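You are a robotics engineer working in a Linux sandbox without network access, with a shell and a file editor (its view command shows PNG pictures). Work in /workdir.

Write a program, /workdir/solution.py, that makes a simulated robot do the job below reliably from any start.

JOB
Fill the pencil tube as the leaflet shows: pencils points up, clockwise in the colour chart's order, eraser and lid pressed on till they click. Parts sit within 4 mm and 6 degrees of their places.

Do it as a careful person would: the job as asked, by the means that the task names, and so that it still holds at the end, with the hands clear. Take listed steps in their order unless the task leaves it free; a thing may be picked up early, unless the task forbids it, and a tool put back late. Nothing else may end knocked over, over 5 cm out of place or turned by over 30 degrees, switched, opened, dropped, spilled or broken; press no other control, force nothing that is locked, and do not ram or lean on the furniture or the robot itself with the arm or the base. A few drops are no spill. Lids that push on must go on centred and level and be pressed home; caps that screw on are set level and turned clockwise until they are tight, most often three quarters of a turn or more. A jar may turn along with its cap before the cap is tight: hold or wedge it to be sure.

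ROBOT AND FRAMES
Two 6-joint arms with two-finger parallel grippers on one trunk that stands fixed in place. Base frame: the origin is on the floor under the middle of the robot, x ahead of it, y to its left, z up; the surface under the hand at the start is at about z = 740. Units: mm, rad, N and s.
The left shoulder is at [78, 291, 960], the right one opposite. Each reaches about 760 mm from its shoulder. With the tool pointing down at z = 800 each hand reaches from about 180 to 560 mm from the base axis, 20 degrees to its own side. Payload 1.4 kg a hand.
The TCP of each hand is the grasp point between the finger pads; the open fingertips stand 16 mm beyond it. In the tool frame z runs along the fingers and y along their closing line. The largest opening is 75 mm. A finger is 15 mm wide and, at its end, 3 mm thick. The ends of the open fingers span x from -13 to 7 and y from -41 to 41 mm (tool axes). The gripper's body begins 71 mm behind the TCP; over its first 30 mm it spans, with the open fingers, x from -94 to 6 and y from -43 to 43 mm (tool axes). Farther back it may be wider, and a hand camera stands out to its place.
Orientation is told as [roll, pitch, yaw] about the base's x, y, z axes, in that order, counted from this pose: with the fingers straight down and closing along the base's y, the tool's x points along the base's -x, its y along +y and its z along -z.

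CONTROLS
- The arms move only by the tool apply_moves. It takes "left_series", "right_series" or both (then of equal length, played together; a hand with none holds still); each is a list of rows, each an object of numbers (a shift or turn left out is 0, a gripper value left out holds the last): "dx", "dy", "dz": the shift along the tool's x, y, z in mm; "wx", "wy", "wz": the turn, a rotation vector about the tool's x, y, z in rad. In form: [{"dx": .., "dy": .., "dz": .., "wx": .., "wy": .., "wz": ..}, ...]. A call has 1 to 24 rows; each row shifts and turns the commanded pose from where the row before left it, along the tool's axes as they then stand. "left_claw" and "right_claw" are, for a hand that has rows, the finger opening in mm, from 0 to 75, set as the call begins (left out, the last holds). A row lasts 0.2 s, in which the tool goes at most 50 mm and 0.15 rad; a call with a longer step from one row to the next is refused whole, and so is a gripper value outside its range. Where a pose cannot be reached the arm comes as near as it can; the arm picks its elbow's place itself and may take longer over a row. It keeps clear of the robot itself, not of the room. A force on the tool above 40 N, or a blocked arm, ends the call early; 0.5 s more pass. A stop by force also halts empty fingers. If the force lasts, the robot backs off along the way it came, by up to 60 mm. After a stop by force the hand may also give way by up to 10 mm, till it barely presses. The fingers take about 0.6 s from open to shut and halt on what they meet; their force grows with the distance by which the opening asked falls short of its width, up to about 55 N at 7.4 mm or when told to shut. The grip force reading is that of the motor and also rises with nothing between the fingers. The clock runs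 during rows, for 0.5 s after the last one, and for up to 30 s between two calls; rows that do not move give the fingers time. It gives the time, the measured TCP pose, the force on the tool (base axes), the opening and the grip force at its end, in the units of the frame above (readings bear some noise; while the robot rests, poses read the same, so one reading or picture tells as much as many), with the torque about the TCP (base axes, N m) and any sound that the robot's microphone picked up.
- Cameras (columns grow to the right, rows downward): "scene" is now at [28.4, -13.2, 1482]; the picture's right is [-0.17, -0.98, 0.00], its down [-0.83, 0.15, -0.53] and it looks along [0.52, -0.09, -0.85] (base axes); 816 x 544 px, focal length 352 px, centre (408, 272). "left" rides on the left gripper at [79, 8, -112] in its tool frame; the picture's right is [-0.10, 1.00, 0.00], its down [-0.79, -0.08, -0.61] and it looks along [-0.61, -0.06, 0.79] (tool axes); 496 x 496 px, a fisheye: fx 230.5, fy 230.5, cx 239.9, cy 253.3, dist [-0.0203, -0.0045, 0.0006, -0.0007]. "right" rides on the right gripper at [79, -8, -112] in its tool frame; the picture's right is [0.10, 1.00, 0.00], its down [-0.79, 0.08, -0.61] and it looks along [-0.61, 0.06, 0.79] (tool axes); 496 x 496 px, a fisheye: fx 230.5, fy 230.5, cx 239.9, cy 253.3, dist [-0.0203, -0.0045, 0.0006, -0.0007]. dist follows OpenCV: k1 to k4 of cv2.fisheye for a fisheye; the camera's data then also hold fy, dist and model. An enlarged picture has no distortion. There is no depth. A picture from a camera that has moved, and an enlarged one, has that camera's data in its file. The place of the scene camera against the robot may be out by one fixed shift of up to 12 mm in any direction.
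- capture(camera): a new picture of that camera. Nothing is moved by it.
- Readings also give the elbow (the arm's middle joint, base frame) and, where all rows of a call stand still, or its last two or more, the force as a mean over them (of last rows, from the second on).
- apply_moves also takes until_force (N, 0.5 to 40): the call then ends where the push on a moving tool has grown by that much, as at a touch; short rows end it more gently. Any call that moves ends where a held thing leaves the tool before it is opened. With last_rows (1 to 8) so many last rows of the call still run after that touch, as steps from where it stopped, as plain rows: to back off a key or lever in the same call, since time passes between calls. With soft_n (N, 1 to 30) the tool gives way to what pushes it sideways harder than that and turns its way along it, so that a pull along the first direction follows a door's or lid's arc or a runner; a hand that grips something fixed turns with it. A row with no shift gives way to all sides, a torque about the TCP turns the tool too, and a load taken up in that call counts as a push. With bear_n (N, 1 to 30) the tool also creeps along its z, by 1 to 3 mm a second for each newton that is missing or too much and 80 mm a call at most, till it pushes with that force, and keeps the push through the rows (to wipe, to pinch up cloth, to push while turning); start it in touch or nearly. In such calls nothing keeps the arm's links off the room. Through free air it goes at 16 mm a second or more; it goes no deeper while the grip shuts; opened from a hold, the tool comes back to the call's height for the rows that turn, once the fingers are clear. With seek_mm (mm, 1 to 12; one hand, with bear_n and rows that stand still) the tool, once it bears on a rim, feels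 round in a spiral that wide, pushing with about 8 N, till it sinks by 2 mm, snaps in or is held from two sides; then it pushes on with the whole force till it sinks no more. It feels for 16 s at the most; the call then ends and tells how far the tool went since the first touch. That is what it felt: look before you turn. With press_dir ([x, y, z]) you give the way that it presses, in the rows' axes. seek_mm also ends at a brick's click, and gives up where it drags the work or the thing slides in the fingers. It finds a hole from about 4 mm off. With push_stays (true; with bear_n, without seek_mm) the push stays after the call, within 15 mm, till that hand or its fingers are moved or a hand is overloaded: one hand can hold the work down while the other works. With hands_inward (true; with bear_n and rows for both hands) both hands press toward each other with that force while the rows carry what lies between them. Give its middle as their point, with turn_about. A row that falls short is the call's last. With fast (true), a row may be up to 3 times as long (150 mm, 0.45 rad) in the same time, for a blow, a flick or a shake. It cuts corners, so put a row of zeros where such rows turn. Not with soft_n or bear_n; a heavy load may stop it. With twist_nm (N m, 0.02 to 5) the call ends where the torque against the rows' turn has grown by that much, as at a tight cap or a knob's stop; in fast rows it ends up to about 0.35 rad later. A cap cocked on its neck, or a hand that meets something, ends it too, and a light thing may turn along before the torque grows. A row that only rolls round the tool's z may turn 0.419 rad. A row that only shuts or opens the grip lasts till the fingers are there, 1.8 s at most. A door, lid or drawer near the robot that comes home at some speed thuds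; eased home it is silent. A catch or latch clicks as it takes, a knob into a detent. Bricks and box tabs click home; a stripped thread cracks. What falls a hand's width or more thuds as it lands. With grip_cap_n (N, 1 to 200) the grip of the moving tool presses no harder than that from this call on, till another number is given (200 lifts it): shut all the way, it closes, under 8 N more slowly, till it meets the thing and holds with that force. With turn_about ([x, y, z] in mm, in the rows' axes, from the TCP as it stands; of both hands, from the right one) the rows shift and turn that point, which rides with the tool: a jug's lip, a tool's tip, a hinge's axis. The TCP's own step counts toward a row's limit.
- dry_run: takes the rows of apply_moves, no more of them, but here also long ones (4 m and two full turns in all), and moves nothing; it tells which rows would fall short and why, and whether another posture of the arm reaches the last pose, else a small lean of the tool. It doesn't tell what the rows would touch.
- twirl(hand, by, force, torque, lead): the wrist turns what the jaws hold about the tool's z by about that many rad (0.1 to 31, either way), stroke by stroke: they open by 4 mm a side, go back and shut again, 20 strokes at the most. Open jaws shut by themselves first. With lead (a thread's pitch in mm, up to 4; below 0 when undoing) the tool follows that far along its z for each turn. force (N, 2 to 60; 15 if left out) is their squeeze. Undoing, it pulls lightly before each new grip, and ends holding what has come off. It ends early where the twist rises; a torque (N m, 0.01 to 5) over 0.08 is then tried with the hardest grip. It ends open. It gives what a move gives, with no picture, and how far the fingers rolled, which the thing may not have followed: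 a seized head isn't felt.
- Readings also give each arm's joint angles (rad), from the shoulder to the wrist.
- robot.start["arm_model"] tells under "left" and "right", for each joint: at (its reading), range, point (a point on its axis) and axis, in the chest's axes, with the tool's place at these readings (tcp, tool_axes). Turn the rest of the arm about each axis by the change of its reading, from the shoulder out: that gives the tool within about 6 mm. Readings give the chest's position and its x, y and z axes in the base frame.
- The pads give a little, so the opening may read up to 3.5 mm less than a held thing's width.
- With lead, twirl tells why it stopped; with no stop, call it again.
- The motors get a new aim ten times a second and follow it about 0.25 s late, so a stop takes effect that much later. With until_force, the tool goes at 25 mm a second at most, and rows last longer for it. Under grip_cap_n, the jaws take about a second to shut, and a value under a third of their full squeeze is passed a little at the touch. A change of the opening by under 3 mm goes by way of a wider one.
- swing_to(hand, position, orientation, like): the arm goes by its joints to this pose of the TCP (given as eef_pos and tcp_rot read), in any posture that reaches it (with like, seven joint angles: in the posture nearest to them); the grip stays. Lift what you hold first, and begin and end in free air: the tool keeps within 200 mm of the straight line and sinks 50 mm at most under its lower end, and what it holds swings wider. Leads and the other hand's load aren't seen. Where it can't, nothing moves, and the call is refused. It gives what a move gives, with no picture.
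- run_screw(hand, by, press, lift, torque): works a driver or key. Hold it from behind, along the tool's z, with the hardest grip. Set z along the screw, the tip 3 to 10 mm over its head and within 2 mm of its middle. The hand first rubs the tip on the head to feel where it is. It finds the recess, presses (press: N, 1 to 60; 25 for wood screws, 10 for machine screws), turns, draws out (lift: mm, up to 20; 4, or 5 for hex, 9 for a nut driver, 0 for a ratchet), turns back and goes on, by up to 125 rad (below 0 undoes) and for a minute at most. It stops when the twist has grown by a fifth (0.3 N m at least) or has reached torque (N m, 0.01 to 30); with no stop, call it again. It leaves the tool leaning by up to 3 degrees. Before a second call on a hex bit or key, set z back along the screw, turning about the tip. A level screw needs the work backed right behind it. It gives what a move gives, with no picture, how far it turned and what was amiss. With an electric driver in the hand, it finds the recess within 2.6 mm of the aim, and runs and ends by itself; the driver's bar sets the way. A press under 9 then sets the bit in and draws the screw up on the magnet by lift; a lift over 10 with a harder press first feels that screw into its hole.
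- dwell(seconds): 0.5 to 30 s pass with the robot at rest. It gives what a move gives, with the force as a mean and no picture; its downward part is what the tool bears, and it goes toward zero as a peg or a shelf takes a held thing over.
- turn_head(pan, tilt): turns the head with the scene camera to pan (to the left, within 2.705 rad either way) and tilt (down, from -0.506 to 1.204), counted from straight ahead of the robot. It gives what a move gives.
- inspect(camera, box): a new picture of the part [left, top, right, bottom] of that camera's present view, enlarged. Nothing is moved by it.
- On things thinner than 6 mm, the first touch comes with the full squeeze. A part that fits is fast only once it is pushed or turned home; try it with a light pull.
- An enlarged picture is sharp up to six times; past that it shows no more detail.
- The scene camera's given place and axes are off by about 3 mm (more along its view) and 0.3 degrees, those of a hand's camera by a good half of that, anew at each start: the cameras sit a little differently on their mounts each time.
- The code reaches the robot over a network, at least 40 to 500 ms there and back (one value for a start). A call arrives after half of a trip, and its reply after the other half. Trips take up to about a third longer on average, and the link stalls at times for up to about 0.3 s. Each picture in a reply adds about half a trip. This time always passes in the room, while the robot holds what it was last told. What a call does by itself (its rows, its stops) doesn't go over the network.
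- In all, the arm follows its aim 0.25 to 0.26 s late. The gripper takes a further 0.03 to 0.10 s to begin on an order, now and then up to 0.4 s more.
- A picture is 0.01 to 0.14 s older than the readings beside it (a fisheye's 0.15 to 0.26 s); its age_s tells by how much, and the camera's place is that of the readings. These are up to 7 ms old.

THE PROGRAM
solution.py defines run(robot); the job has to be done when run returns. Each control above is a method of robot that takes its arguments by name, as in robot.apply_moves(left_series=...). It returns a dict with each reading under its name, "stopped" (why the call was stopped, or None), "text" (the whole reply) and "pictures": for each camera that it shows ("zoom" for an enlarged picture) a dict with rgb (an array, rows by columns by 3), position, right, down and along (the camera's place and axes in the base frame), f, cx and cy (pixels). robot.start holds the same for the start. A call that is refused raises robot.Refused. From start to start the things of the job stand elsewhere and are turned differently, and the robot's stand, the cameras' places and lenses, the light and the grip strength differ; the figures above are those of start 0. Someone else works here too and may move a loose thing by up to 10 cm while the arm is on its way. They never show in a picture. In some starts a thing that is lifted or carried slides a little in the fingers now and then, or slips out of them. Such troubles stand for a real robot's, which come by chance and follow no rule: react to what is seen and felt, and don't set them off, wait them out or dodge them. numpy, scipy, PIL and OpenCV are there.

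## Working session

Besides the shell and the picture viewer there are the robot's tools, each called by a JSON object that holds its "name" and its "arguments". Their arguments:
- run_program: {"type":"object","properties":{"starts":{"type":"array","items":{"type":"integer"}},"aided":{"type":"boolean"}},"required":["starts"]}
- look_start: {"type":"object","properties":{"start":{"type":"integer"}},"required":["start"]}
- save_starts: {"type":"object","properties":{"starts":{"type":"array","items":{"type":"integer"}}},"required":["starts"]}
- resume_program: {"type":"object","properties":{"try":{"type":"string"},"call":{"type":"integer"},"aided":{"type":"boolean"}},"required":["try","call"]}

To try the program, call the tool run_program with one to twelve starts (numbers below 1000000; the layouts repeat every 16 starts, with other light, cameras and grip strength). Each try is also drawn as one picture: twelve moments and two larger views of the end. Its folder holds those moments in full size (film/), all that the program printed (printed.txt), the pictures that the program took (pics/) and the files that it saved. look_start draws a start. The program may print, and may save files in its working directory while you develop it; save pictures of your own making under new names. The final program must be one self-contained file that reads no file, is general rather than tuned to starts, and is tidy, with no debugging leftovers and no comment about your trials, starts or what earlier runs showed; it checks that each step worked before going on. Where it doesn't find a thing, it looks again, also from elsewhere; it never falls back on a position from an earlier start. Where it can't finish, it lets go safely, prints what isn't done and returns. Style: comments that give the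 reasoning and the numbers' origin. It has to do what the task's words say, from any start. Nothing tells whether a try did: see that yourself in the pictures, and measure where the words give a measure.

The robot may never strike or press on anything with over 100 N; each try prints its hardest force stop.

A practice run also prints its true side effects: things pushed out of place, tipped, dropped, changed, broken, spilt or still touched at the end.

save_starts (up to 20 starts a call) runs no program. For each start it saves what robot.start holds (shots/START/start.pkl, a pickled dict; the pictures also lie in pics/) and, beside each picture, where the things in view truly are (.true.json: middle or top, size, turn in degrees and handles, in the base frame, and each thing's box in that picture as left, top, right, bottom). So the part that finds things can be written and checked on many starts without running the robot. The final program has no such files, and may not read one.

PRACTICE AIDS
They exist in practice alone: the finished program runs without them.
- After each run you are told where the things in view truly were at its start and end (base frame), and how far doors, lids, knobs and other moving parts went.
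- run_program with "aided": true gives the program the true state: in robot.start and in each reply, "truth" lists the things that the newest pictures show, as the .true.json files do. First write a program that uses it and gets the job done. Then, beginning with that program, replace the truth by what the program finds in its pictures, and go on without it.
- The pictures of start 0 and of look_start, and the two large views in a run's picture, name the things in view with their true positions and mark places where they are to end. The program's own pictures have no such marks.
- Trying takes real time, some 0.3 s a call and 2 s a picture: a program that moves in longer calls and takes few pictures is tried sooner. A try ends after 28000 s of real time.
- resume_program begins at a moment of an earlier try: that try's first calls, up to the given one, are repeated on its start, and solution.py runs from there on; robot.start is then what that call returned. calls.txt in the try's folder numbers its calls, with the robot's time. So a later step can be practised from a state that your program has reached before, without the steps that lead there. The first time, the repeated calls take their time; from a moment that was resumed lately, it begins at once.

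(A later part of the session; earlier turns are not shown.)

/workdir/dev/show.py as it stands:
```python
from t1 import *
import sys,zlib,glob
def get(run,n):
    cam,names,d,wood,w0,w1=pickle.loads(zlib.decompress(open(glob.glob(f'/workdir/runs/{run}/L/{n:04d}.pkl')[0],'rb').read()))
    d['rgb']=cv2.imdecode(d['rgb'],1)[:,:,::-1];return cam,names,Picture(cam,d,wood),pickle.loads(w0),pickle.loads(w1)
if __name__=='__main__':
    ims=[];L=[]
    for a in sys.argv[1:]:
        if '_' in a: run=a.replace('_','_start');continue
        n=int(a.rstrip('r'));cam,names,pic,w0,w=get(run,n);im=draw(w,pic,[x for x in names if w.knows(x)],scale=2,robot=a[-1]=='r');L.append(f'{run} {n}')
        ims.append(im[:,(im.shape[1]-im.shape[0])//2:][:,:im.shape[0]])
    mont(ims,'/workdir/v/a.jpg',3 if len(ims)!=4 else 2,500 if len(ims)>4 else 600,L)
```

{"name": "run_program", "arguments": {"starts": [35,37,38,39,41,42,44,46,47,48,49,52], "aided": true}}

```text
start 35: the program ran to its end; ended at 1375 s after 950 calls; force stops 0; side effects: none; picture: runs/023_start35/film.png
truly, at the start (base frame, mm): round stone holder middle [505.0, -155.0, 755.0], turned -87.0 degrees; short card tube middle [514.0, -407.0, 790.0], turned -50.0 degrees; ten-hole insert middle [393.0, -124.0, 796.0], turned -9.0 degrees; red drawing pencil middle [520.0, 101.0, 761.0], turned -90.0 degrees; orange drawing pencil middle [520.0, 5.0, 761.0], turned -90.0 degrees; yellow drawing pencil middle [520.0, 173.0, 761.0], turned -90.0 degrees; green drawing pencil middle [520.0, 53.0, 761.0], turned -90.0 degrees; teal drawing pencil middle [520.0, -43.0, 761.0], turned -90.0 degrees; blue drawing pencil middle [520.0, 125.0, 761.0], turned -90.0 degrees; purple drawing pencil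 middle [520.0, 29.0, 761.0], turned -90.0 degrees; pink drawing pencil middle [520.0, 149.0, 761.0], turned -90.0 degrees; brown drawing pencil middle [520.0, -19.0, 761.0], turned -90.0 degrees; black drawing pencil middle [520.0, 77.0, 761.0], turned -90.0 degrees; round cap eraser middle [673.0, -240.0, 752.0], turned -68.0 degrees; tall clear lid middle [650.0, -318.0, 801.0], turned -161.0 degrees; tube tray middle [515.0, -340.0, 747.0], turned -90.0 degrees
truly, at the end (base frame, mm): round stone holder middle [505.0, -155.0, 755.0], turned -87.0 degrees; short card tube middle [505.0, -155.0, 794.0], turned 5.0 degrees; ten-hole insert middle [505.0, -155.0, 810.0], turned 1.0 degrees; red drawing pencil middle [488.0, -156.0, 844.0], turned -85.0 degrees; orange drawing pencil middle [491.0, -145.0, 844.0], turned -107.0 degrees; yellow drawing pencil middle [500.0, -138.0, 844.0], turned -108.0 degrees; green drawing pencil middle [510.0, -138.0, 844.0], turned -110.0 degrees; teal drawing pencil middle [519.0, -144.0, 844.0], turned -106.0 degrees; blue drawing pencil middle [523.0, -155.0, 844.0], turned -103.0 degrees; purple drawing pencil middle [520.0, -165.0, 844.0], turned -110.0 degrees; pink drawing pencil middle [511.0, -171.0, 844.0], turned -90.0 degrees; brown drawing pencil middle [500.0, -172.0, 844.0], turned -116.0 degrees; black drawing pencil middle [491.0, -166.0, 844.0], turned -96.0 degrees; round cap eraser middle [505.0, -155.0, 870.0], turned 8.0 degrees; tall clear lid middle [505.0, -155.0, 879.0], turned -113.0 degrees; teal t-shirt middle [524.0, -720.0, 775.0]
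35 tube: the right camera does not show the tube where it was
950 The pencil tube is filled and closed.

start 37: the program ran to its end; ended at 1394 s after 967 calls; force stops 0; side effects: pt black is still touched; picture: runs/023_start37/film.png
truly, at the start (base frame, mm): round stone holder middle [375.0, -151.0, 755.0], turned 81.0 degrees; short card tube middle [606.0, -151.0, 784.0], turned -153.0 degrees; ten-hole insert middle [350.0, -323.0, 796.0], turned -129.0 degrees; red drawing pencil middle [520.0, 101.0, 761.0], turned -90.0 degrees; orange drawing pencil middle [520.0, 5.0, 761.0], turned -90.0 degrees; yellow drawing pencil middle [520.0, 173.0, 761.0], turned -90.0 degrees; green drawing pencil middle [520.0, 53.0, 761.0], turned -90.0 degrees; teal drawing pencil middle [520.0, -43.0, 761.0], turned -90.0 degrees; blue drawing pencil middle [520.0, 125.0, 761.0], turned -90.0 degrees; purple drawing pencil middle [520.0, 29.0, 761.0], turned -90.0 degrees; pink drawing pencil middle [520.0, 149.0, 761.0], turned -90.0 degrees; brown drawing pencil middle [520.0, -19.0, 761.0], turned -90.0 degrees; black drawing pencil middle [520.0, 77.0, 761.0], turned -90.0 degrees; round cap eraser middle [570.0, -552.0, 752.0], turned 126.0 degrees; tall clear lid middle [652.0, -503.0, 801.0], turned -59.0 degrees; tube tray middle [515.0, -340.0, 747.0], turned -90.0 degrees
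truly, at the end (base frame, mm): round stone holder middle [373.0, -148.0, 755.0], turned 85.0 degrees; short card tube middle [376.0, -146.0, 797.0], turned -111.0 degrees; ten-hole insert middle [378.0, -145.0, 813.0], turned -16.0 degrees; red drawing pencil middle [366.0, -148.0, 849.0], turned -61.0 degrees; orange drawing pencil middle [365.0, -137.0, 848.0], turned -39.0 degrees; yellow drawing pencil middle [371.0, -128.0, 847.0], turned -81.0 degrees; green drawing pencil middle [392.0, -126.0, 845.0], turned -84.0 degrees; teal drawing pencil middle [400.0, -136.0, 845.0], turned -83.0 degrees; blue drawing pencil middle [400.0, -148.0, 846.0], turned -104.0 degrees; purple drawing pencil middle [393.0, -156.0, 847.0], turned -115.0 degrees; pink drawing pencil middle [382.0, -159.0, 848.0], turned -124.0 degrees; brown drawing pencil middle [372.0, -156.0, 849.0], turned -100.0 degrees; black drawing pencil middle [216.0, -509.0, 1020.0], turned 128.0 degrees; round cap eraser middle [384.0, -141.0, 872.0], turned -135.0 degrees; tall clear lid middle [652.0, -503.0, 801.0], turned -59.0 degrees; teal t-shirt middle [524.0, -720.0, 775.0]
415 green: the right hand was held up
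831 black: the insert is not where it was
846 black: the insert is not where it was
865 black: the insert is not where it was
885 black: the insert is not where it was
897 black: the insert is not where it was
908 black: the insert is not where it was
927 black: the insert is not where it was
949 black: the insert is not where it was
967 Not fitted: black, lid

start 38: the program ran to its end; ended at 1338 s after 928 calls; force stops 0; side effects: none; picture: runs/023_start38/film.png
truly, at the start (base frame, mm): round stone holder middle [503.0, -148.0, 755.0], turned -88.0 degrees; short card tube middle [637.0, -201.0, 784.0], turned 144.0 degrees; ten-hole insert middle [650.0, -385.0, 796.0], turned 148.0 degrees; red drawing pencil middle [520.0, 101.0, 761.0], turned -90.0 degrees; orange drawing pencil middle [520.0, 5.0, 761.0], turned -90.0 degrees; yellow drawing pencil middle [520.0, 173.0, 761.0], turned -90.0 degrees; green drawing pencil middle [520.0, 53.0, 761.0], turned -90.0 degrees; teal drawing pencil middle [520.0, -43.0, 761.0], turned -90.0 degrees; blue drawing pencil middle [520.0, 125.0, 761.0], turned -90.0 degrees; purple drawing pencil middle [520.0, 29.0, 761.0], turned -90.0 degrees; pink drawing pencil middle [520.0, 149.0, 761.0], turned -90.0 degrees; brown drawing pencil middle [520.0, -19.0, 761.0], turned -90.0 degrees; black drawing pencil middle [520.0, 77.0, 761.0], turned -90.0 degrees; round cap eraser middle [493.0, -423.0, 758.0], turned -108.0 degrees; tall clear lid middle [485.0, -294.0, 807.0], turned 88.0 degrees; tube tray middle [515.0, -340.0, 747.0], turned -90.0 degrees
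truly, at the end (base frame, mm): round stone holder middle [503.0, -148.0, 755.0], turned -88.0 degrees; short card tube middle [504.0, -148.0, 794.0], turned -171.0 degrees; ten-hole insert middle [504.0, -148.0, 810.0], turned -172.0 degrees; red drawing pencil middle [486.0, -150.0, 844.0], turned -145.0 degrees; orange drawing pencil middle [489.0, -140.0, 844.0], turned -107.0 degrees; yellow drawing pencil middle [496.0, -132.0, 844.0], turned -139.0 degrees; green drawing pencil middle [508.0, -130.0, 844.0], turned -141.0 degrees; teal drawing pencil middle [517.0, -135.0, 844.0], turned -153.0 degrees; blue drawing pencil middle [521.0, -145.0, 844.0], turned -120.0 degrees; purple drawing pencil middle [519.0, -156.0, 844.0], turned -116.0 degrees; pink drawing pencil middle [512.0, -164.0, 844.0], turned -137.0 degrees; brown drawing pencil middle [501.0, -165.0, 844.0], turned -139.0 degrees; black drawing pencil middle [491.0, -160.0, 844.0], turned -135.0 degrees; round cap eraser middle [504.0, -148.0, 870.0], turned -38.0 degrees; tall clear lid middle [504.0, -148.0, 879.0], turned 117.0 degrees; teal t-shirt middle [524.0, -720.0, 775.0]
928 The pencil tube is filled and closed.

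start 39: the program ran to its end; ended at 1718 s after 1006 calls; force stops 0; side effects: none; picture: runs/023_start39/film.png
truly, at the start (base frame, mm): round stone holder middle [557.0, -253.0, 755.0], turned -84.0 degrees; short card tube middle [642.0, -437.0, 784.0], turned 66.0 degrees; ten-hole insert middle [621.0, -634.0, 796.0], turned -110.0 degrees; red drawing pencil middle [519.0, -3.0, 761.0], turned -90.0 degrees; orange drawing pencil middle [519.0, -99.0, 761.0], turned -90.0 degrees; yellow drawing pencil middle [520.0, 69.0, 761.0], turned -90.0 degrees; green drawing pencil middle [519.0, -51.0, 761.0], turned -90.0 degrees; teal drawing pencil middle [519.0, -147.0, 761.0], turned -90.0 degrees; blue drawing pencil middle [520.0, 21.0, 761.0], turned -90.0 degrees; purple drawing pencil middle [519.0, -75.0, 761.0], turned -90.0 degrees; pink drawing pencil middle [520.0, 45.0, 761.0], turned -90.0 degrees; brown drawing pencil middle [519.0, -123.0, 761.0], turned -90.0 degrees; black drawing pencil middle [519.0, -27.0, 761.0], turned -90.0 degrees; round cap eraser middle [553.0, -516.0, 758.0], turned -28.0 degrees; tall clear lid middle [366.0, -352.0, 801.0], turned -145.0 degrees; tube tray middle [515.0, -440.0, 747.0], turned -90.0 degrees
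truly, at the end (base frame, mm): round stone holder middle [557.0, -253.0, 755.0], turned -84.0 degrees; short card tube middle [558.0, -253.0, 794.0], turned 138.0 degrees; ten-hole insert middle [558.0, -253.0, 810.0], turned -27.0 degrees; red drawing pencil middle [540.0, -256.0, 844.0], turned -106.0 degrees; orange drawing pencil middle [541.0, -245.0, 844.0], turned -124.0 degrees; yellow drawing pencil middle [549.0, -238.0, 844.0], turned -84.0 degrees; green drawing pencil middle [560.0, -236.0, 844.0], turned -113.0 degrees; teal drawing pencil middle [570.0, -241.0, 844.0], turned -176.0 degrees; blue drawing pencil middle [575.0, -250.0, 844.0], turned -150.0 degrees; purple drawing pencil middle [574.0, -261.0, 844.0], turned -149.0 degrees; pink drawing pencil middle [566.0, -269.0, 844.0], turned -135.0 degrees; brown drawing pencil middle [555.0, -271.0, 844.0], turned -144.0 degrees; black drawing pencil middle [449.0, -296.0, 759.0], turned 121.0 degrees; round cap eraser middle [558.0, -253.0, 870.0], turned 55.0 degrees; tall clear lid middle [558.0, -253.0, 879.0], turned -104.0 degrees; tube tray middle [515.0, -440.0, 747.0], turned -90.0 degrees
450 teal: the left hand was held up
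1006 The pencil tube is filled and closed.

start 41: the program ran to its end; ended at 2415 s after 1654 calls; force stops 0; side effects: pt tube on the floor; pt insert on the floor; pt eraser on the floor; pt lid on the floor; pt red on the floor; pt orange on the floor; picture: runs/023_start41/film.png
truly, at the start (base frame, mm): round stone holder middle [631.0, 131.0, 755.0], turned 139.0 degrees; short card tube middle [392.0, 103.0, 784.0], turned 44.0 degrees; red drawing pencil middle [437.0, 297.0, 761.0], turned -45.0 degrees; orange drawing pencil middle [505.0, 229.0, 761.0], turned -45.0 degrees; yellow drawing pencil middle [387.0, 348.0, 761.0], turned -45.0 degrees; green drawing pencil middle [471.0, 263.0, 761.0], turned -45.0 degrees; teal drawing pencil middle [539.0, 195.0, 761.0], turned -45.0 degrees; blue drawing pencil middle [420.0, 314.0, 761.0], turned -45.0 degrees; purple drawing pencil middle [488.0, 246.0, 761.0], turned -45.0 degrees; pink drawing pencil middle [403.0, 331.0, 761.0], turned -45.0 degrees; brown drawing pencil middle [522.0, 212.0, 761.0], turned -45.0 degrees; black drawing pencil middle [454.0, 280.0, 761.0], turned -45.0 degrees; tall clear lid middle [566.0, -28.0, 801.0], turned -57.0 degrees; pencil tray middle [463.0, 272.0, 750.0], turned -45.0 degrees
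truly, at the end (base frame, mm): round stone holder middle [631.0, 131.0, 755.0], turned 139.0 degrees; short card tube middle [352.0, -14.0, 28.0], turned -71.0 degrees; ten-hole insert middle [373.0, -7.0, 28.0], turned 110.0 degrees; red drawing pencil middle [413.0, 14.0, 9.0], turned 101.0 degrees; orange drawing pencil middle [411.0, 1.0, 8.0], turned -70.0 degrees; yellow drawing pencil middle [445.0, 2.0, 12.0], turned 88.0 degrees; green drawing pencil middle [417.0, -11.0, 24.0], turned -73.0 degrees; blue drawing pencil middle [422.0, 2.0, 42.0], turned -1.0 degrees; purple drawing pencil middle [416.0, 12.0, 43.0], turned -54.0 degrees; brown drawing pencil middle [413.0, 25.0, 27.0], turned 108.0 degrees; black drawing pencil middle [419.0, 24.0, 16.0], turned 107.0 degrees; round cap eraser middle [430.0, 12.0, 27.0], turned 110.0 degrees; tall clear lid middle [470.0, 23.0, 29.0], turned -72.0 degrees
895 pink: the right arm was stopped: stopped in row 14 (right hand): the held thing left the tool; the commanded pose is now the measured one
1230 lid: the left arm was stopped: stopped in row 3 (left hand): the arm was blocked; the commanded pose is now the measured one
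1296 lid: the left arm was stopped: stopped in row 3 (left hand): the arm was blocked; the commanded pose is now the measured one
1314 lid: the left hand was held up
1380 lid: the left arm was stopped: stopped in row 3 (left hand): the arm was blocked; the commanded pose is now the measured one
1431 lid: the left arm was stopped: stopped in row 3 (left hand): the arm was blocked; the commanded pose is now the measured one
1491 lid: the left arm was stopped: stopped in row 3 (left hand): the arm was blocked; the commanded pose is now the measured one
1553 lid: the left arm was stopped: stopped in row 4 (left hand): the arm was blocked; the commanded pose is now the measured one
1623 lid: the left arm was stopped: stopped in row 3 (left hand): the arm was blocked; the commanded pose is now the measured one
1654 Not fitted: lid

start 42: the program ran to its end; ended at 1331 s after 1008 calls; force stops 0; side effects: none; picture: runs/023_start42/film.png
truly, at the start (base frame, mm): round stone holder middle [525.0, -152.0, 755.0], turned -86.0 degrees; short card tube middle [384.0, -123.0, 784.0], turned -180.0 degrees; ten-hole insert middle [525.0, -390.0, 802.0], turned -107.0 degrees; red drawing pencil middle [528.0, 99.0, 761.0], turned -90.0 degrees; orange drawing pencil middle [528.0, 3.0, 761.0], turned -90.0 degrees; yellow drawing pencil middle [528.0, 171.0, 761.0], turned -90.0 degrees; green drawing pencil middle [528.0, 51.0, 761.0], turned -90.0 degrees; teal drawing pencil middle [528.0, -45.0, 761.0], turned -90.0 degrees; blue drawing pencil middle [528.0, 123.0, 761.0], turned -90.0 degrees; purple drawing pencil middle [528.0, 27.0, 761.0], turned -90.0 degrees; pink drawing pencil middle [528.0, 147.0, 761.0], turned -90.0 degrees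; brown drawing pencil middle [528.0, -21.0, 761.0], turned -90.0 degrees; black drawing pencil middle [528.0, 75.0, 761.0], turned -90.0 degrees; round cap eraser middle [440.0, -369.0, 758.0], turned -158.0 degrees; tall clear lid middle [645.0, -165.0, 801.0], turned 12.0 degrees; tube tray middle [514.0, -348.0, 747.0], turned -94.0 degrees
truly, at the end (base frame, mm): round stone holder middle [525.0, -152.0, 755.0], turned -86.0 degrees; short card tube middle [526.0, -152.0, 794.0], turned -156.0 degrees; ten-hole insert middle [526.0, -152.0, 810.0], turned -36.0 degrees; red drawing pencil middle [507.0, -152.0, 844.0], turned -37.0 degrees; orange drawing pencil middle [511.0, -142.0, 844.0], turned -114.0 degrees; yellow drawing pencil middle [520.0, -135.0, 844.0], turned -94.0 degrees; green drawing pencil middle [531.0, -135.0, 844.0], turned -89.0 degrees; teal drawing pencil middle [541.0, -140.0, 844.0], turned -103.0 degrees; blue drawing pencil middle [543.0, -152.0, 844.0], turned -89.0 degrees; purple drawing pencil middle [540.0, -162.0, 844.0], turned -73.0 degrees; pink drawing pencil middle [531.0, -168.0, 844.0], turned -93.0 degrees; brown drawing pencil middle [520.0, -168.0, 844.0], turned -83.0 degrees; black drawing pencil middle [511.0, -163.0, 844.0], turned -106.0 degrees; round cap eraser middle [526.0, -152.0, 870.0], turned -95.0 degrees; tall clear lid middle [526.0, -152.0, 879.0], turned 1.0 degrees; teal t-shirt middle [524.0, -720.0, 775.0]
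241 red: the right hand was held up
543 teal: the insert is not where it was
1008 The pencil tube is filled and closed.

start 44: the program ran to its end; ended at 1377 s after 1054 calls; force stops 0; side effects: none; picture: runs/023_start44/film.png
truly, at the start (base frame, mm): round stone holder middle [500.0, -150.0, 755.0], turned -80.0 degrees; short card tube middle [323.0, -425.0, 784.0], turned -16.0 degrees; ten-hole insert middle [308.0, -122.0, 796.0], turned 134.0 degrees; red drawing pencil middle [520.0, 101.0, 761.0], turned -90.0 degrees; orange drawing pencil middle [520.0, 5.0, 761.0], turned -90.0 degrees; yellow drawing pencil middle [520.0, 173.0, 761.0], turned -90.0 degrees; green drawing pencil middle [520.0, 53.0, 761.0], turned -90.0 degrees; teal drawing pencil middle [520.0, -43.0, 761.0], turned -90.0 degrees; blue drawing pencil middle [520.0, 125.0, 761.0], turned -90.0 degrees; purple drawing pencil middle [520.0, 29.0, 761.0], turned -90.0 degrees; pink drawing pencil middle [520.0, 149.0, 761.0], turned -90.0 degrees; brown drawing pencil middle [520.0, -19.0, 761.0], turned -90.0 degrees; black drawing pencil middle [520.0, 77.0, 761.0], turned -90.0 degrees; round cap eraser middle [535.0, -499.0, 752.0], turned 116.0 degrees; tall clear lid middle [478.0, -325.0, 807.0], turned -6.0 degrees; pencil tray middle [520.0, 65.0, 750.0], turned -90.0 degrees
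truly, at the end (base frame, mm): round stone holder middle [500.0, -150.0, 755.0], turned -80.0 degrees; short card tube middle [501.0, -150.0, 794.0], turned 75.0 degrees; ten-hole insert middle [501.0, -150.0, 810.0], turned 126.0 degrees; red drawing pencil middle [484.0, -145.0, 844.0], turned -113.0 degrees; orange drawing pencil middle [491.0, -136.0, 844.0], turned -86.0 degrees; yellow drawing pencil middle [501.0, -132.0, 844.0], turned -111.0 degrees; green drawing pencil middle [511.0, -136.0, 844.0], turned -137.0 degrees; teal drawing pencil middle [518.0, -145.0, 844.0], turned -146.0 degrees; blue drawing pencil middle [518.0, -156.0, 844.0], turned -132.0 degrees; purple drawing pencil middle [511.0, -164.0, 844.0], turned -132.0 degrees; pink drawing pencil middle [584.0, -204.0, 743.0], turned 106.0 degrees; brown drawing pencil middle [490.0, -165.0, 844.0], turned -119.0 degrees; black drawing pencil middle [484.0, -156.0, 844.0], turned -164.0 degrees; round cap eraser middle [501.0, -150.0, 870.0], turned -168.0 degrees; tall clear lid middle [501.0, -150.0, 879.0], turned 45.0 degrees; teal t-shirt middle [524.0, -720.0, 775.0]
1054 The pencil tube is filled and closed.

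start 46: the program ran to its end; ended at 1325 s after 934 calls; force stops 0; side effects: none; picture: runs/023_start46/film.png
truly, at the start (base frame, mm): round stone holder middle [557.0, -150.0, 755.0], turned -83.0 degrees; short card tube middle [320.0, -299.0, 784.0], turned 123.0 degrees; ten-hole insert middle [600.0, -533.0, 796.0], turned 19.0 degrees; red drawing pencil middle [520.0, 101.0, 761.0], turned -90.0 degrees; orange drawing pencil middle [520.0, 5.0, 761.0], turned -90.0 degrees; yellow drawing pencil middle [520.0, 173.0, 761.0], turned -90.0 degrees; green drawing pencil middle [520.0, 53.0, 761.0], turned -90.0 degrees; teal drawing pencil middle [520.0, -43.0, 761.0], turned -90.0 degrees; blue drawing pencil middle [520.0, 125.0, 761.0], turned -90.0 degrees; purple drawing pencil middle [520.0, 29.0, 761.0], turned -90.0 degrees; pink drawing pencil middle [520.0, 149.0, 761.0], turned -90.0 degrees; brown drawing pencil middle [520.0, -19.0, 761.0], turned -90.0 degrees; black drawing pencil middle [520.0, 77.0, 761.0], turned -90.0 degrees; round cap eraser middle [400.0, -125.0, 752.0], turned -104.0 degrees; tall clear lid middle [456.0, -390.0, 807.0], turned -99.0 degrees; pencil tray middle [520.0, 65.0, 750.0], turned -90.0 degrees
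truly, at the end (base frame, mm): round stone holder middle [557.0, -150.0, 755.0], turned -83.0 degrees; short card tube middle [558.0, -150.0, 794.0], turned 153.0 degrees; ten-hole insert middle [558.0, -150.0, 810.0], turned 76.0 degrees; red drawing pencil middle [540.0, -151.0, 844.0], turned -136.0 degrees; orange drawing pencil middle [542.0, -140.0, 844.0], turned -111.0 degrees; yellow drawing pencil middle [552.0, -133.0, 844.0], turned -105.0 degrees; green drawing pencil middle [562.0, -133.0, 844.0], turned -122.0 degrees; teal drawing pencil middle [572.0, -138.0, 844.0], turned -121.0 degrees; blue drawing pencil middle [577.0, -148.0, 844.0], turned -89.0 degrees; purple drawing pencil middle [574.0, -160.0, 844.0], turned -150.0 degrees; pink drawing pencil middle [565.0, -166.0, 844.0], turned -108.0 degrees; brown drawing pencil middle [553.0, -167.0, 844.0], turned -94.0 degrees; black drawing pencil middle [544.0, -161.0, 844.0], turned -120.0 degrees; round cap eraser middle [558.0, -150.0, 870.0], turned -86.0 degrees; tall clear lid middle [558.0, -150.0, 879.0], turned -39.0 degrees; teal t-shirt middle [524.0, -720.0, 775.0]
934 The pencil tube is filled and closed.

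start 47: the program ran to its end; ended at 1312 s after 954 calls; force stops 0; side effects: none; picture: runs/023_start47/film.png
truly, at the start (base frame, mm): round stone holder middle [505.0, -148.0, 755.0], turned -90.0 degrees; short card tube middle [315.0, -288.0, 784.0], turned -63.0 degrees; ten-hole insert middle [507.0, -340.0, 802.0], turned -171.0 degrees; red drawing pencil middle [544.0, 100.0, 761.0], turned -95.0 degrees; orange drawing pencil middle [536.0, 4.0, 761.0], turned -95.0 degrees; yellow drawing pencil middle [551.0, 172.0, 761.0], turned -95.0 degrees; green drawing pencil middle [540.0, 52.0, 761.0], turned -95.0 degrees; teal drawing pencil middle [531.0, -43.0, 761.0], turned -95.0 degrees; blue drawing pencil middle [546.0, 124.0, 761.0], turned -95.0 degrees; purple drawing pencil middle [538.0, 28.0, 761.0], turned -95.0 degrees; pink drawing pencil middle [548.0, 148.0, 761.0], turned -95.0 degrees; brown drawing pencil middle [533.0, -20.0, 761.0], turned -95.0 degrees; black drawing pencil middle [542.0, 76.0, 761.0], turned -95.0 degrees; round cap eraser middle [411.0, -411.0, 752.0], turned -47.0 degrees; tall clear lid middle [645.0, -267.0, 801.0], turned 102.0 degrees; pencil tray middle [541.0, 64.0, 750.0], turned -95.0 degrees
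truly, at the end (base frame, mm): round stone holder middle [505.0, -148.0, 755.0], turned -90.0 degrees; short card tube middle [505.0, -148.0, 794.0], turned -74.0 degrees; ten-hole insert middle [505.0, -148.0, 810.0], turned -123.0 degrees; red drawing pencil middle [487.0, -143.0, 844.0], turned -106.0 degrees; orange drawing pencil middle [494.0, -134.0, 844.0], turned -131.0 degrees; yellow drawing pencil middle [504.0, -130.0, 844.0], turned -106.0 degrees; green drawing pencil middle [515.0, -133.0, 844.0], turned -105.0 degrees; teal drawing pencil middle [522.0, -141.0, 844.0], turned -117.0 degrees; blue drawing pencil middle [522.0, -152.0, 844.0], turned -143.0 degrees; purple drawing pencil middle [516.0, -162.0, 844.0], turned -131.0 degrees; pink drawing pencil middle [506.0, -166.0, 844.0], turned -104.0 degrees; brown drawing pencil middle [495.0, -163.0, 844.0], turned -92.0 degrees; black drawing pencil middle [488.0, -155.0, 844.0], turned -117.0 degrees; round cap eraser middle [505.0, -148.0, 870.0], turned 2.0 degrees; tall clear lid middle [505.0, -148.0, 879.0], turned 147.0 degrees; teal t-shirt middle [524.0, -720.0, 775.0]
65 tube: the tube has slid in the fingers
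954 The pencil tube is filled and closed.

start 48: the program ran to its end; ended at 1254 s after 912 calls; force stops 0; side effects: none; picture: runs/023_start48/film.png
truly, at the start (base frame, mm): round stone holder middle [500.0, -155.0, 755.0], turned -93.0 degrees; short card tube middle [336.0, -186.0, 784.0], turned -6.0 degrees; ten-hole insert middle [665.0, -321.0, 796.0], turned 175.0 degrees; red drawing pencil middle [519.0, 103.0, 761.0], turned -89.0 degrees; orange drawing pencil middle [521.0, 7.0, 761.0], turned -89.0 degrees; yellow drawing pencil middle [519.0, 175.0, 761.0], turned -89.0 degrees; green drawing pencil middle [520.0, 55.0, 761.0], turned -89.0 degrees; teal drawing pencil middle [521.0, -41.0, 761.0], turned -89.0 degrees; blue drawing pencil middle [519.0, 127.0, 761.0], turned -89.0 degrees; purple drawing pencil middle [520.0, 31.0, 761.0], turned -89.0 degrees; pink drawing pencil middle [519.0, 151.0, 761.0], turned -89.0 degrees; brown drawing pencil middle [521.0, -17.0, 761.0], turned -89.0 degrees; black drawing pencil middle [520.0, 79.0, 761.0], turned -89.0 degrees; round cap eraser middle [642.0, -141.0, 752.0], turned 79.0 degrees; tall clear lid middle [569.0, -530.0, 801.0], turned -104.0 degrees; pencil tray middle [520.0, 67.0, 750.0], turned -89.0 degrees
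truly, at the end (base frame, mm): round stone holder middle [500.0, -155.0, 755.0], turned -93.0 degrees; short card tube middle [501.0, -155.0, 794.0], turned -9.0 degrees; ten-hole insert middle [501.0, -155.0, 810.0], turned -130.0 degrees; red drawing pencil middle [484.0, -160.0, 844.0], turned -132.0 degrees; orange drawing pencil middle [485.0, -149.0, 844.0], turned -132.0 degrees; yellow drawing pencil middle [492.0, -141.0, 844.0], turned -135.0 degrees; green drawing pencil middle [502.0, -138.0, 844.0], turned -110.0 degrees; teal drawing pencil middle [512.0, -142.0, 844.0], turned -172.0 degrees; blue drawing pencil middle [518.0, -151.0, 844.0], turned -135.0 degrees; purple drawing pencil middle [518.0, -162.0, 844.0], turned -137.0 degrees; pink drawing pencil middle [510.0, -170.0, 844.0], turned -117.0 degrees; brown drawing pencil middle [499.0, -173.0, 844.0], turned -133.0 degrees; black drawing pencil middle [490.0, -169.0, 844.0], turned 160.0 degrees; round cap eraser middle [501.0, -155.0, 870.0], turned 90.0 degrees; tall clear lid middle [501.0, -155.0, 879.0], turned -36.0 degrees; teal t-shirt middle [524.0, -720.0, 775.0]
912 The pencil tube is filled and closed.

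start 49: the program ran to its end; ended at 2161 s after 1252 calls; force stops 0; side effects: none; picture: runs/023_start49/film.png
truly, at the start (base frame, mm): round stone holder middle [533.0, -146.0, 755.0], turned -92.0 degrees; short card tube middle [654.0, -231.0, 784.0], turned -140.0 degrees; ten-hole insert middle [370.0, -213.0, 796.0], turned 157.0 degrees; red drawing pencil middle [520.0, 101.0, 761.0], turned -90.0 degrees; orange drawing pencil middle [520.0, 5.0, 761.0], turned -90.0 degrees; yellow drawing pencil middle [520.0, 173.0, 761.0], turned -90.0 degrees; green drawing pencil middle [520.0, 53.0, 761.0], turned -90.0 degrees; teal drawing pencil middle [520.0, -43.0, 761.0], turned -90.0 degrees; blue drawing pencil middle [520.0, 125.0, 761.0], turned -90.0 degrees; purple drawing pencil middle [520.0, 29.0, 761.0], turned -90.0 degrees; pink drawing pencil middle [520.0, 149.0, 761.0], turned -90.0 degrees; brown drawing pencil middle [520.0, -19.0, 761.0], turned -90.0 degrees; black drawing pencil middle [520.0, 77.0, 761.0], turned -90.0 degrees; round cap eraser middle [615.0, -499.0, 752.0], turned -48.0 degrees; tall clear lid middle [660.0, -364.0, 801.0], turned -88.0 degrees; tube tray middle [515.0, -340.0, 747.0], turned -90.0 degrees
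truly, at the end (base frame, mm): round stone holder middle [538.0, -150.0, 755.0], turned -99.0 degrees; short card tube middle [531.0, -159.0, 801.0], turned -79.0 degrees; ten-hole insert middle [528.0, -163.0, 817.0], turned -178.0 degrees; red drawing pencil middle [503.0, -173.0, 845.0], turned -135.0 degrees; orange drawing pencil middle [507.0, -162.0, 849.0], turned -128.0 degrees; yellow drawing pencil middle [515.0, -156.0, 852.0], turned -112.0 degrees; green drawing pencil middle [525.0, -156.0, 854.0], turned -145.0 degrees; teal drawing pencil middle [534.0, -161.0, 854.0], turned -99.0 degrees; blue drawing pencil middle [538.0, -171.0, 853.0], turned -99.0 degrees; purple drawing pencil middle [536.0, -181.0, 850.0], turned -114.0 degrees; pink drawing pencil middle [529.0, -189.0, 846.0], turned -149.0 degrees; brown drawing pencil middle [510.0, -208.0, 825.0], turned -92.0 degrees; black drawing pencil middle [508.0, -183.0, 844.0], turned -103.0 degrees; round cap eraser middle [517.0, -178.0, 874.0], turned 30.0 degrees; tall clear lid middle [352.0, -17.0, 769.0], turned 2.0 degrees; teal t-shirt middle [524.0, -720.0, 775.0]
32 tube: the right camera does not show the tube where it was
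966 lid: the right hand was held up
1028 lid: the right arm was stopped: stopped in row 4 (right hand): the arm was blocked; the commanded pose is now the measured one
1125 lid: the lid does not go home on the tube
1137 lid: the tube is not where it was
1184 lid: the right hand was held up
1205 lid: the lid is not seen in the hand
1216 lid: the lid is not seen in the hand
1227 lid: the lid is not seen in the hand
1252 Not fitted: lid

start 52: the program ran to its end; ended at 1961 s after 1276 calls; force stops 0; side effects: none; picture: runs/023_start52/film.png
truly, at the start (base frame, mm): round stone holder middle [515.0, -50.0, 755.0], turned -90.0 degrees; short card tube middle [551.0, -214.0, 790.0], turned 44.0 degrees; ten-hole insert middle [484.0, -303.0, 802.0], turned -153.0 degrees; red drawing pencil middle [526.0, 197.0, 761.0], turned -94.0 degrees; orange drawing pencil middle [519.0, 101.0, 761.0], turned -94.0 degrees; yellow drawing pencil middle [531.0, 268.0, 761.0], turned -94.0 degrees; green drawing pencil middle [523.0, 149.0, 761.0], turned -94.0 degrees; teal drawing pencil middle [516.0, 53.0, 761.0], turned -94.0 degrees; blue drawing pencil middle [528.0, 220.0, 761.0], turned -94.0 degrees; purple drawing pencil middle [521.0, 125.0, 761.0], turned -94.0 degrees; pink drawing pencil middle [529.0, 244.0, 761.0], turned -94.0 degrees; brown drawing pencil middle [518.0, 77.0, 761.0], turned -94.0 degrees; black drawing pencil middle [524.0, 173.0, 761.0], turned -94.0 degrees; round cap eraser middle [419.0, -77.0, 752.0], turned 163.0 degrees; tall clear lid middle [652.0, -217.0, 801.0], turned -168.0 degrees; pencil tray middle [524.0, 161.0, 750.0], turned -94.0 degrees
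truly, at the end (base frame, mm): round stone holder middle [515.0, -50.0, 755.0], turned -90.0 degrees; short card tube middle [530.0, -41.0, 802.0], turned 76.0 degrees; ten-hole insert middle [326.0, -43.0, 764.0], turned 128.0 degrees; red drawing pencil middle [304.0, -76.0, 776.0], turned 129.0 degrees; orange drawing pencil middle [302.0, -84.0, 766.0], turned 157.0 degrees; yellow drawing pencil middle [303.0, -84.0, 755.0], turned 132.0 degrees; green drawing pencil middle [301.0, -74.0, 747.0], turned -52.0 degrees; teal drawing pencil middle [291.0, -67.0, 745.0], turned 131.0 degrees; blue drawing pencil middle [288.0, -56.0, 750.0], turned -71.0 degrees; purple drawing pencil middle [277.0, -59.0, 761.0], turned 131.0 degrees; pink drawing pencil middle [281.0, -58.0, 771.0], turned 129.0 degrees; brown drawing pencil middle [294.0, -58.0, 779.0], turned 147.0 degrees; black drawing pencil middle [427.0, -84.0, 750.0], turned 161.0 degrees; round cap eraser middle [279.0, -80.0, 764.0], turned -52.0 degrees; tall clear lid middle [357.0, 72.0, 801.0], turned -78.0 degrees; teal t-shirt middle [524.0, -620.0, 775.0]
275 orange: the right hand was held up
688 purple: the insert is not where it was
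1029 lid: the right arm was stopped: stopped in row 3 (right hand): the arm was blocked; the commanded pose is now the measured one
1075 lid: the right hand was held up
1102 lid: the right hand was held up
1115 lid: the tube is not where it was
1126 lid: the tube is not where it was
1162 lid: the right hand was held up
1185 lid: the tube is not where it was
1250 lid: the right hand was held up
1276 Not fitted: lid
```

```bash
cd /workdir/runs; seg(){ awk -v a=$2 -v b=$3 '$1+0>=a && $1+0<=b' $1/log.txt | cut -c1-165; }; grep -n "== fit\|HEARD" 023_start44/log.txt | cut -d: -f2 | tr '\n' ';'; echo; n=$(grep "== fit brown" 023_start44/log.txt | head -1 | cut -d' ' -f1); m=$(grep "== approach" 023_start44/log.txt | awk -v n=$n '$1<n{x=$1}END{print x}'); seg 023_start44 $m $n
```

```text
29 == fit tube;80 == fit insert;149 == fit eraser;195 HEARD snap apply_moves;204 == fit red;289 == fit orange;376 == fit yellow;450 == fit green;535 == fit teal;605 == fit blue;695 == fit purple;766 == fit pink;852 == fit brown;924 == fit black;989 == fit lid;1046 HEARD snap apply_moves;
803 == approach 0.7384669633917057
804 TRAVEL right t=1068.2 to [ 492.7 -180.6 1106.3] room 0.48 w6.6 
805 LOOK right f266 pink:q0.72/52 d12.4 | [  3.8 -13.9 199.8] lean [-47 -36] sd [2.4 2.8 2. ] T[ 0 -2  0]
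806 LOOK scene f1998 pink:q0.38/32 d10.5 insert:q0.84/40 d0.1 tube:q0.92/116 d0.1 | [  3.8 -13.8 199.7] lean [-47 -36] sd [2.4 2.8 2. ] T[ 0 -2  0]
807  sr 1.5 -7.9 -6.6 -7.7 > -1.3 -0.4 1.6 r -12 2 -80 
808  sr 2.5 -0.4 0.1 -19.3 > 1.2 3.6 1.2 r 3 -3 -2 
809  sr 2.5 -0.1 1.0 -19.0 > 0.0 1.0 0.1 r 1 -4 6 
810  sr 2.5 -0.1 1.3 -19.0 > -1.0 0.6 -1.1 r -3 -1 11 
811  sr 2.5 -0.6 1.6 -19.5 > 0.3 3.9 3.0 r 8 -3 -10 
812  sr 2.5 -0.3 5.5 -16.5 > -0.2 0.9 1.1 r -5 -3 -25 
813 LOOK right f896 pink:q0.76/24 d0.4 insert:q0.76/41 d2.1 tube:q0.88/104 d0.5 | [ -7.6 -19.2  92.2] lean [11 -4] sd [0.6 1.  1.3] T[ 2 -2  1]
814  sr 1.5 1.3 2.1 -5.4 > -2.1 0.4 -4.0 r -2 2 -49 
815  sr 1.5 -2.1 0.4 -4.0 > -1.8 -1.0 -3.3 r -5 -0 -44 
816  sr 1.5 -1.8 -1.0 -3.3 > -0.3 -0.4 0.7 r -5 -4 -45 
816 == insert 0.7384669633917057
817 LOOK right f933 pink:q0.83/24 d0.4 insert:q0.82/37 d1.2 tube:q0.87/101 d0.4 | [ -3.9 -17.5  86.6] lean [ 5 -4] sd [0.6 1.1 1.4] T[ 0 -3  1]
818 LOOK scene f1998 pink:q0.38/47 d4.6 insert:q0.73/42 d0.1 tube:q0.90/111 d0.0 | [ -3.9 -17.5  86.5] lean [ 5 -4] sd [0.6 1.1 1.4] T[ 0 -3  1]
819  sr 0.6 -1.7 -0.7 -4.2 > -0.3 -0.9 0.6 r -2 -1 -48 
820  sr 0.6 -0.3 -0.9 0.6 > -0.1 0.4 0.7 r -1 -5 -38 
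820 == sink 0.7384669633917057
821  sr 0.6 -0.1 0.5 -4.0 > -0.9 -0.3 -3.9 r -3 1 -35 F 6 0 2 push 0 z 81.6 
822  sr 0.6 -0.9 -0.3 -2.0 > -0.1 -0.1 0.5 r -1 -4 -35 F -5 -2 3 push 2 z 79.1 
823  sr 0.6 -0.2 -0.1 -4.0 > -1.2 0.6 -4.7 r -1 -2 -33 F 1 -1 4 push 0 z 79.7 
824  sr 0.6 -1.2 0.6 -2.0 > -0.7 0.3 -1.1 r -1 -4 -33 F -5 -1 4 push 2 z 78.8 
825  sr 0.6 -0.8 0.3 -2.0 > -0.9 0.3 -2.1 r -1 -4 -33 F -6 -1 2 push 2 z 78.9 
826 LOOK right f921 pink:q0.99/18 d0.6 insert:q0.76/32 d1.6 tube:q0.85/102 d0.7 | [ -3.2 -18.4  79.9] lean [ 3 -3] sd [1.2 2.2 1.6] T[ 0 -3  2]
828  sr 2.0 -3.1 0.1 4.2 > 1.1 1.4 -1.8 r -5 -4 -28 
829 LOOK right f861 pink:q0.80/24 d1.4 insert:q0.69/42 d1.1 tube:q0.81/106 d0.7 | [ -7.  -18.   85.7] lean [-2 -9] sd [0.7 1.2 1.6] T[-1 -3  1]
830 LOOK scene f2005 pink:q0.27/46 d7.0 insert:q0.77/38 d0.1 tube:q0.93/109 d0.2 | [ -7.  -18.   85.6] lean [-3 -9] sd [0.7 1.2 1.6] T[-2 -3  1]
831  sr 0.6 1.1 0.7 -3.3 > 0.7 0.0 -1.4 r -4 7 -59 
832  sr 0.6 0.7 0.0 -1.4 > 1.4 -0.2 2.1 r -2 -0 -61 
833  sr 0.6 1.4 -0.2 2.1 > 1.0 -0.2 1.1 r -2 2 -62 
834  sr 0.6 1.0 -0.2 1.1 > 0.2 0.3 1.0 r -1 5 -63 
834 == sink 0.7384669633917057
835  sr 0.6 0.2 0.3 -4.0 > -0.5 -0.2 -2.8 r -1 5 -65 F -3 -0 0 push 0 z 80.1 
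836  sr 0.6 -0.5 -0.2 -2.0 > -0.1 0.2 0.1 r 0 -0 -64 F 0 0 0 push 0 z 78.0 
837  sr 0.6 -0.1 0.2 -3.4 > 0.5 0.4 0.4 r 3 -3 -76 F -4 0 -0 push 0 z 74.1 
838  sr 0.6 0.4 0.4 -6.1 > 2.2 -0.3 1.8 r -1 -9 -70 F 2 0 2 push 0 z 66.2 
839  sr 0.6 2.0 -0.2 -9.0 > 1.8 0.5 2.2 r 3 -1 -76 F 3 0 2 push 0 z 55.0 
840 LOOK right f1087 pink:q0.99/15 d0.7 insert:q0.80/31 d1.3 tube:q0.84/102 d0.4 | [ -8.1 -17.4  54.9] lean [6 2] sd [1.3 2.3 1.7] T[ 0 -5  2]
841  sr 0.6 2.2 0.4 -4.9 > 0.0 -0.6 -2.8 r 4 -3 -78 F -1 -0 2 push 0 z 52.9 
842  sr 0.6 0.0 -0.6 -3.2 > 0.3 -0.4 -1.9 r 6 -2 -82 F -2 1 1 push 0 z 51.6 
843  sr 0.6 0.3 -0.4 -2.1 > 0.1 0.0 -2.0 r 8 -1 -86 F -1 0 1 push 0 z 51.5 
844  sr 0.6 0.1 0.0 -2.0 > 1.3 0.8 3.8 r 11 -14 -85 F -2 1 2 push 2 z 45.7 
844 == release
846 CLAW right (19,) w18.4 grip 0.0 F[-2.2 -0.3  0.1] 
847  sr 8.0 -7.5 -8.4 22.0 > -2.4 1.4 -3.6 r 1 6 -1 
848  sr 8.0 -9.9 -7.0 18.4 > -1.0 -0.9 -0.2 r 1 1 -4 
849 LOOK right f399 pink:q0.76/50 d3.1 insert:q0.54/33 d1.6 | [ -5.3 -18.3   6.9] lean [ 7 -5] sd [0.5 0.7 1.4] T[-1 -6  7]
850 TRAVEL right t=1116.5 to [ 239.5 -542.3 1051.9] room 0.74 w18.4 
852 LOOK scene f2005 pink:q0.53/44 d3.3 insert:q0.81/29 d1.0 | [ -3.7 -17.5   4. ] lean [34  8] sd [0.5 0.5 0.7] T[ -5 -10  10]
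852 == fit brown
```

```bash
cd /workdir/dev; python show.py 023_44 826 840 849 852 023_39 $(grep "== fit lid" ../runs/023_start39/log.txt | head -1 | awk '{print $1-3, $1}'); cd ../runs;  seg(){ awk -v a=$2 -v b=$3 '$1+0>=a && $1+0<=b' $1/log.txt | cut -c1-165; }; n=$(grep "== fit lid" 023_start39/log.txt | head -1 | cut -d' ' -f1); m=$(grep "== insert" 023_start39/log.txt | awk -v n=$n '$1<n{x=$1}END{print x}'); seg 023_start39 $m $n
```

```text
876  sr 1.5 0.7 -5.6 -5.3 > -0.6 -0.8 -0.7 r 7 -1 45 
876 == insert 0.3714766021699184
877 LOOK right f954 black:q0.70/24 d1.1 insert:q0.68/15 d0.6 tube:q0.90/101 d0.3 | [-15.2   9.9  87.3] lean [10 -2] sd [0.6 1.  1.1] T[-8 -5  0]
878 LOOK scene f2087 black:q0.60/33 d0.4 insert:q0.72/34 d0.1 tube:q0.85/111 d0.0 | [-15.    9.5  87. ] lean [14 -8] sd [0.4 0.4 0.7] T[-10  -5   0]
879  sr 0.6 -1.4 0.2 -4.7 > -1.1 -0.4 -3.6 r -2 4 82 
880  sr 0.6 -1.1 -0.4 -3.6 > -1.6 -0.9 -2.8 r 0 4 77 
881  sr 0.6 -1.6 -0.9 -2.8 > -1.4 -0.0 -2.4 r 5 4 75 
882  sr 0.6 -1.4 -0.0 -2.4 > -0.7 0.4 -1.9 r -1 -0 89 
883  sr 0.6 -0.7 0.4 -1.9 > -0.4 0.1 0.3 r -1 -4 92 
883 == sink 0.3714766021699184
884  sr 0.6 -0.4 0.1 -4.0 > 1.1 0.5 -0.3 r -1 -4 92 F 7 -0 2 push 0 z 78.3 
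885  sr 0.6 1.1 0.5 -5.9 > -0.1 0.1 -1.3 r -2 1 92 F 4 -0 2 push 0 z 73.7 
886  sr 0.6 -0.1 0.2 -7.4 > 0.5 -0.1 0.9 r -3 2 92 F 4 -0 2 push 0 z 65.4 
887  sr 0.6 0.5 0.0 -9.0 > -2.4 0.3 -5.0 r -3 11 91 F -0 -1 5 push 0 z 61.4 
888 LOOK right f1014 black:q0.85/16 d1.2 insert:hid tube:q0.90/99 d1.3 | [-14.9   9.2  62.5] lean [-1  7] sd [1.4 2.1 1.1] T[-10  -4   0]
889  sr 0.6 -1.6 0.2 -6.5 > -1.9 -0.5 -6.3 r -2 8 89 F -4 -0 3 push 0 z 62.4 
890  sr 0.6 -1.9 -0.6 -2.0 > -1.6 0.1 -1.8 r 0 6 89 F -1 0 4 push 2 z 62.1 
891 LOOK right f931 black:q0.84/18 d0.7 insert:q0.77/12 d0.6 tube:q0.88/102 d0.7 | [-15.2   9.4  62.2] lean [3 4] sd [1.5 2.8 1.3] T[-9 -5  0]
892  sr 0.6 -1.4 0.3 -2.0 > -1.1 -0.1 -1.1 r 3 -0 91 F -5 -0 4 push 5 z 61.3 
893  sr 0.6 -1.1 -0.1 -2.0 > -1.1 -0.2 -1.8 r 3 -0 91 F -4 1 5 push 5 z 61.1 
894 LOOK right f902 black:q0.88/18 d0.6 insert:q0.63/16 d0.5 tube:q0.75/102 d1.0 | [-15.    9.5  61.5] lean [ 4 -4] sd [1.7 3.3 1.5] T[-10  -5   1]
895  sr 0.6 -1.5 0.1 -2.0 > -2.9 -0.4 -1.4 r -1 15 94 F 4 -0 10 push 8 z 60.9 
896  sr 0.6 -2.9 -0.4 -2.0 > -2.7 0.2 -1.8 r 3 15 92 F 0 0 8 push 8 z 60.6 
897 LOOK right f840 black:q0.87/18 d0.8 insert:hid tube:q0.79/102 d2.4 | [-14.4   7.3  62. ] lean [ 2 14] sd [2.1 3.8 1.8] T[-11  -6  -1]
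897 == release
899 CLAW right (19,) w19.1 grip 0.1 F[ 1.7 -0.6  0.9] 
900  sr 8.0 -13.1 -3.7 20.7 > 1.0 -0.3 -4.5 r 9 17 12 
901  sr 8.0 -12.1 -4.0 16.1 > -0.3 0.2 0.5 r 2 6 4 
902 LOOK right f350 black:q0.79/50 d10.5 insert:hid | [-15.6  10.7  10.3] lean [-2 -2] sd [0.7 0.7 2. ] T[-82 -38 -43]
903 TRAVEL right t=1572.4 to [ 244.4 -537.8 1050.6] room 0.74 w19.1 
905 LOOK scene f2079 black:q0.97/32 d2.5 insert:q0.62/27 d0.3 | [-15.1  10.2   9.7] lean [  0 -11] sd [0.7 0.5 1.2] T[-83 -41 -42]
905 == fit lid
```

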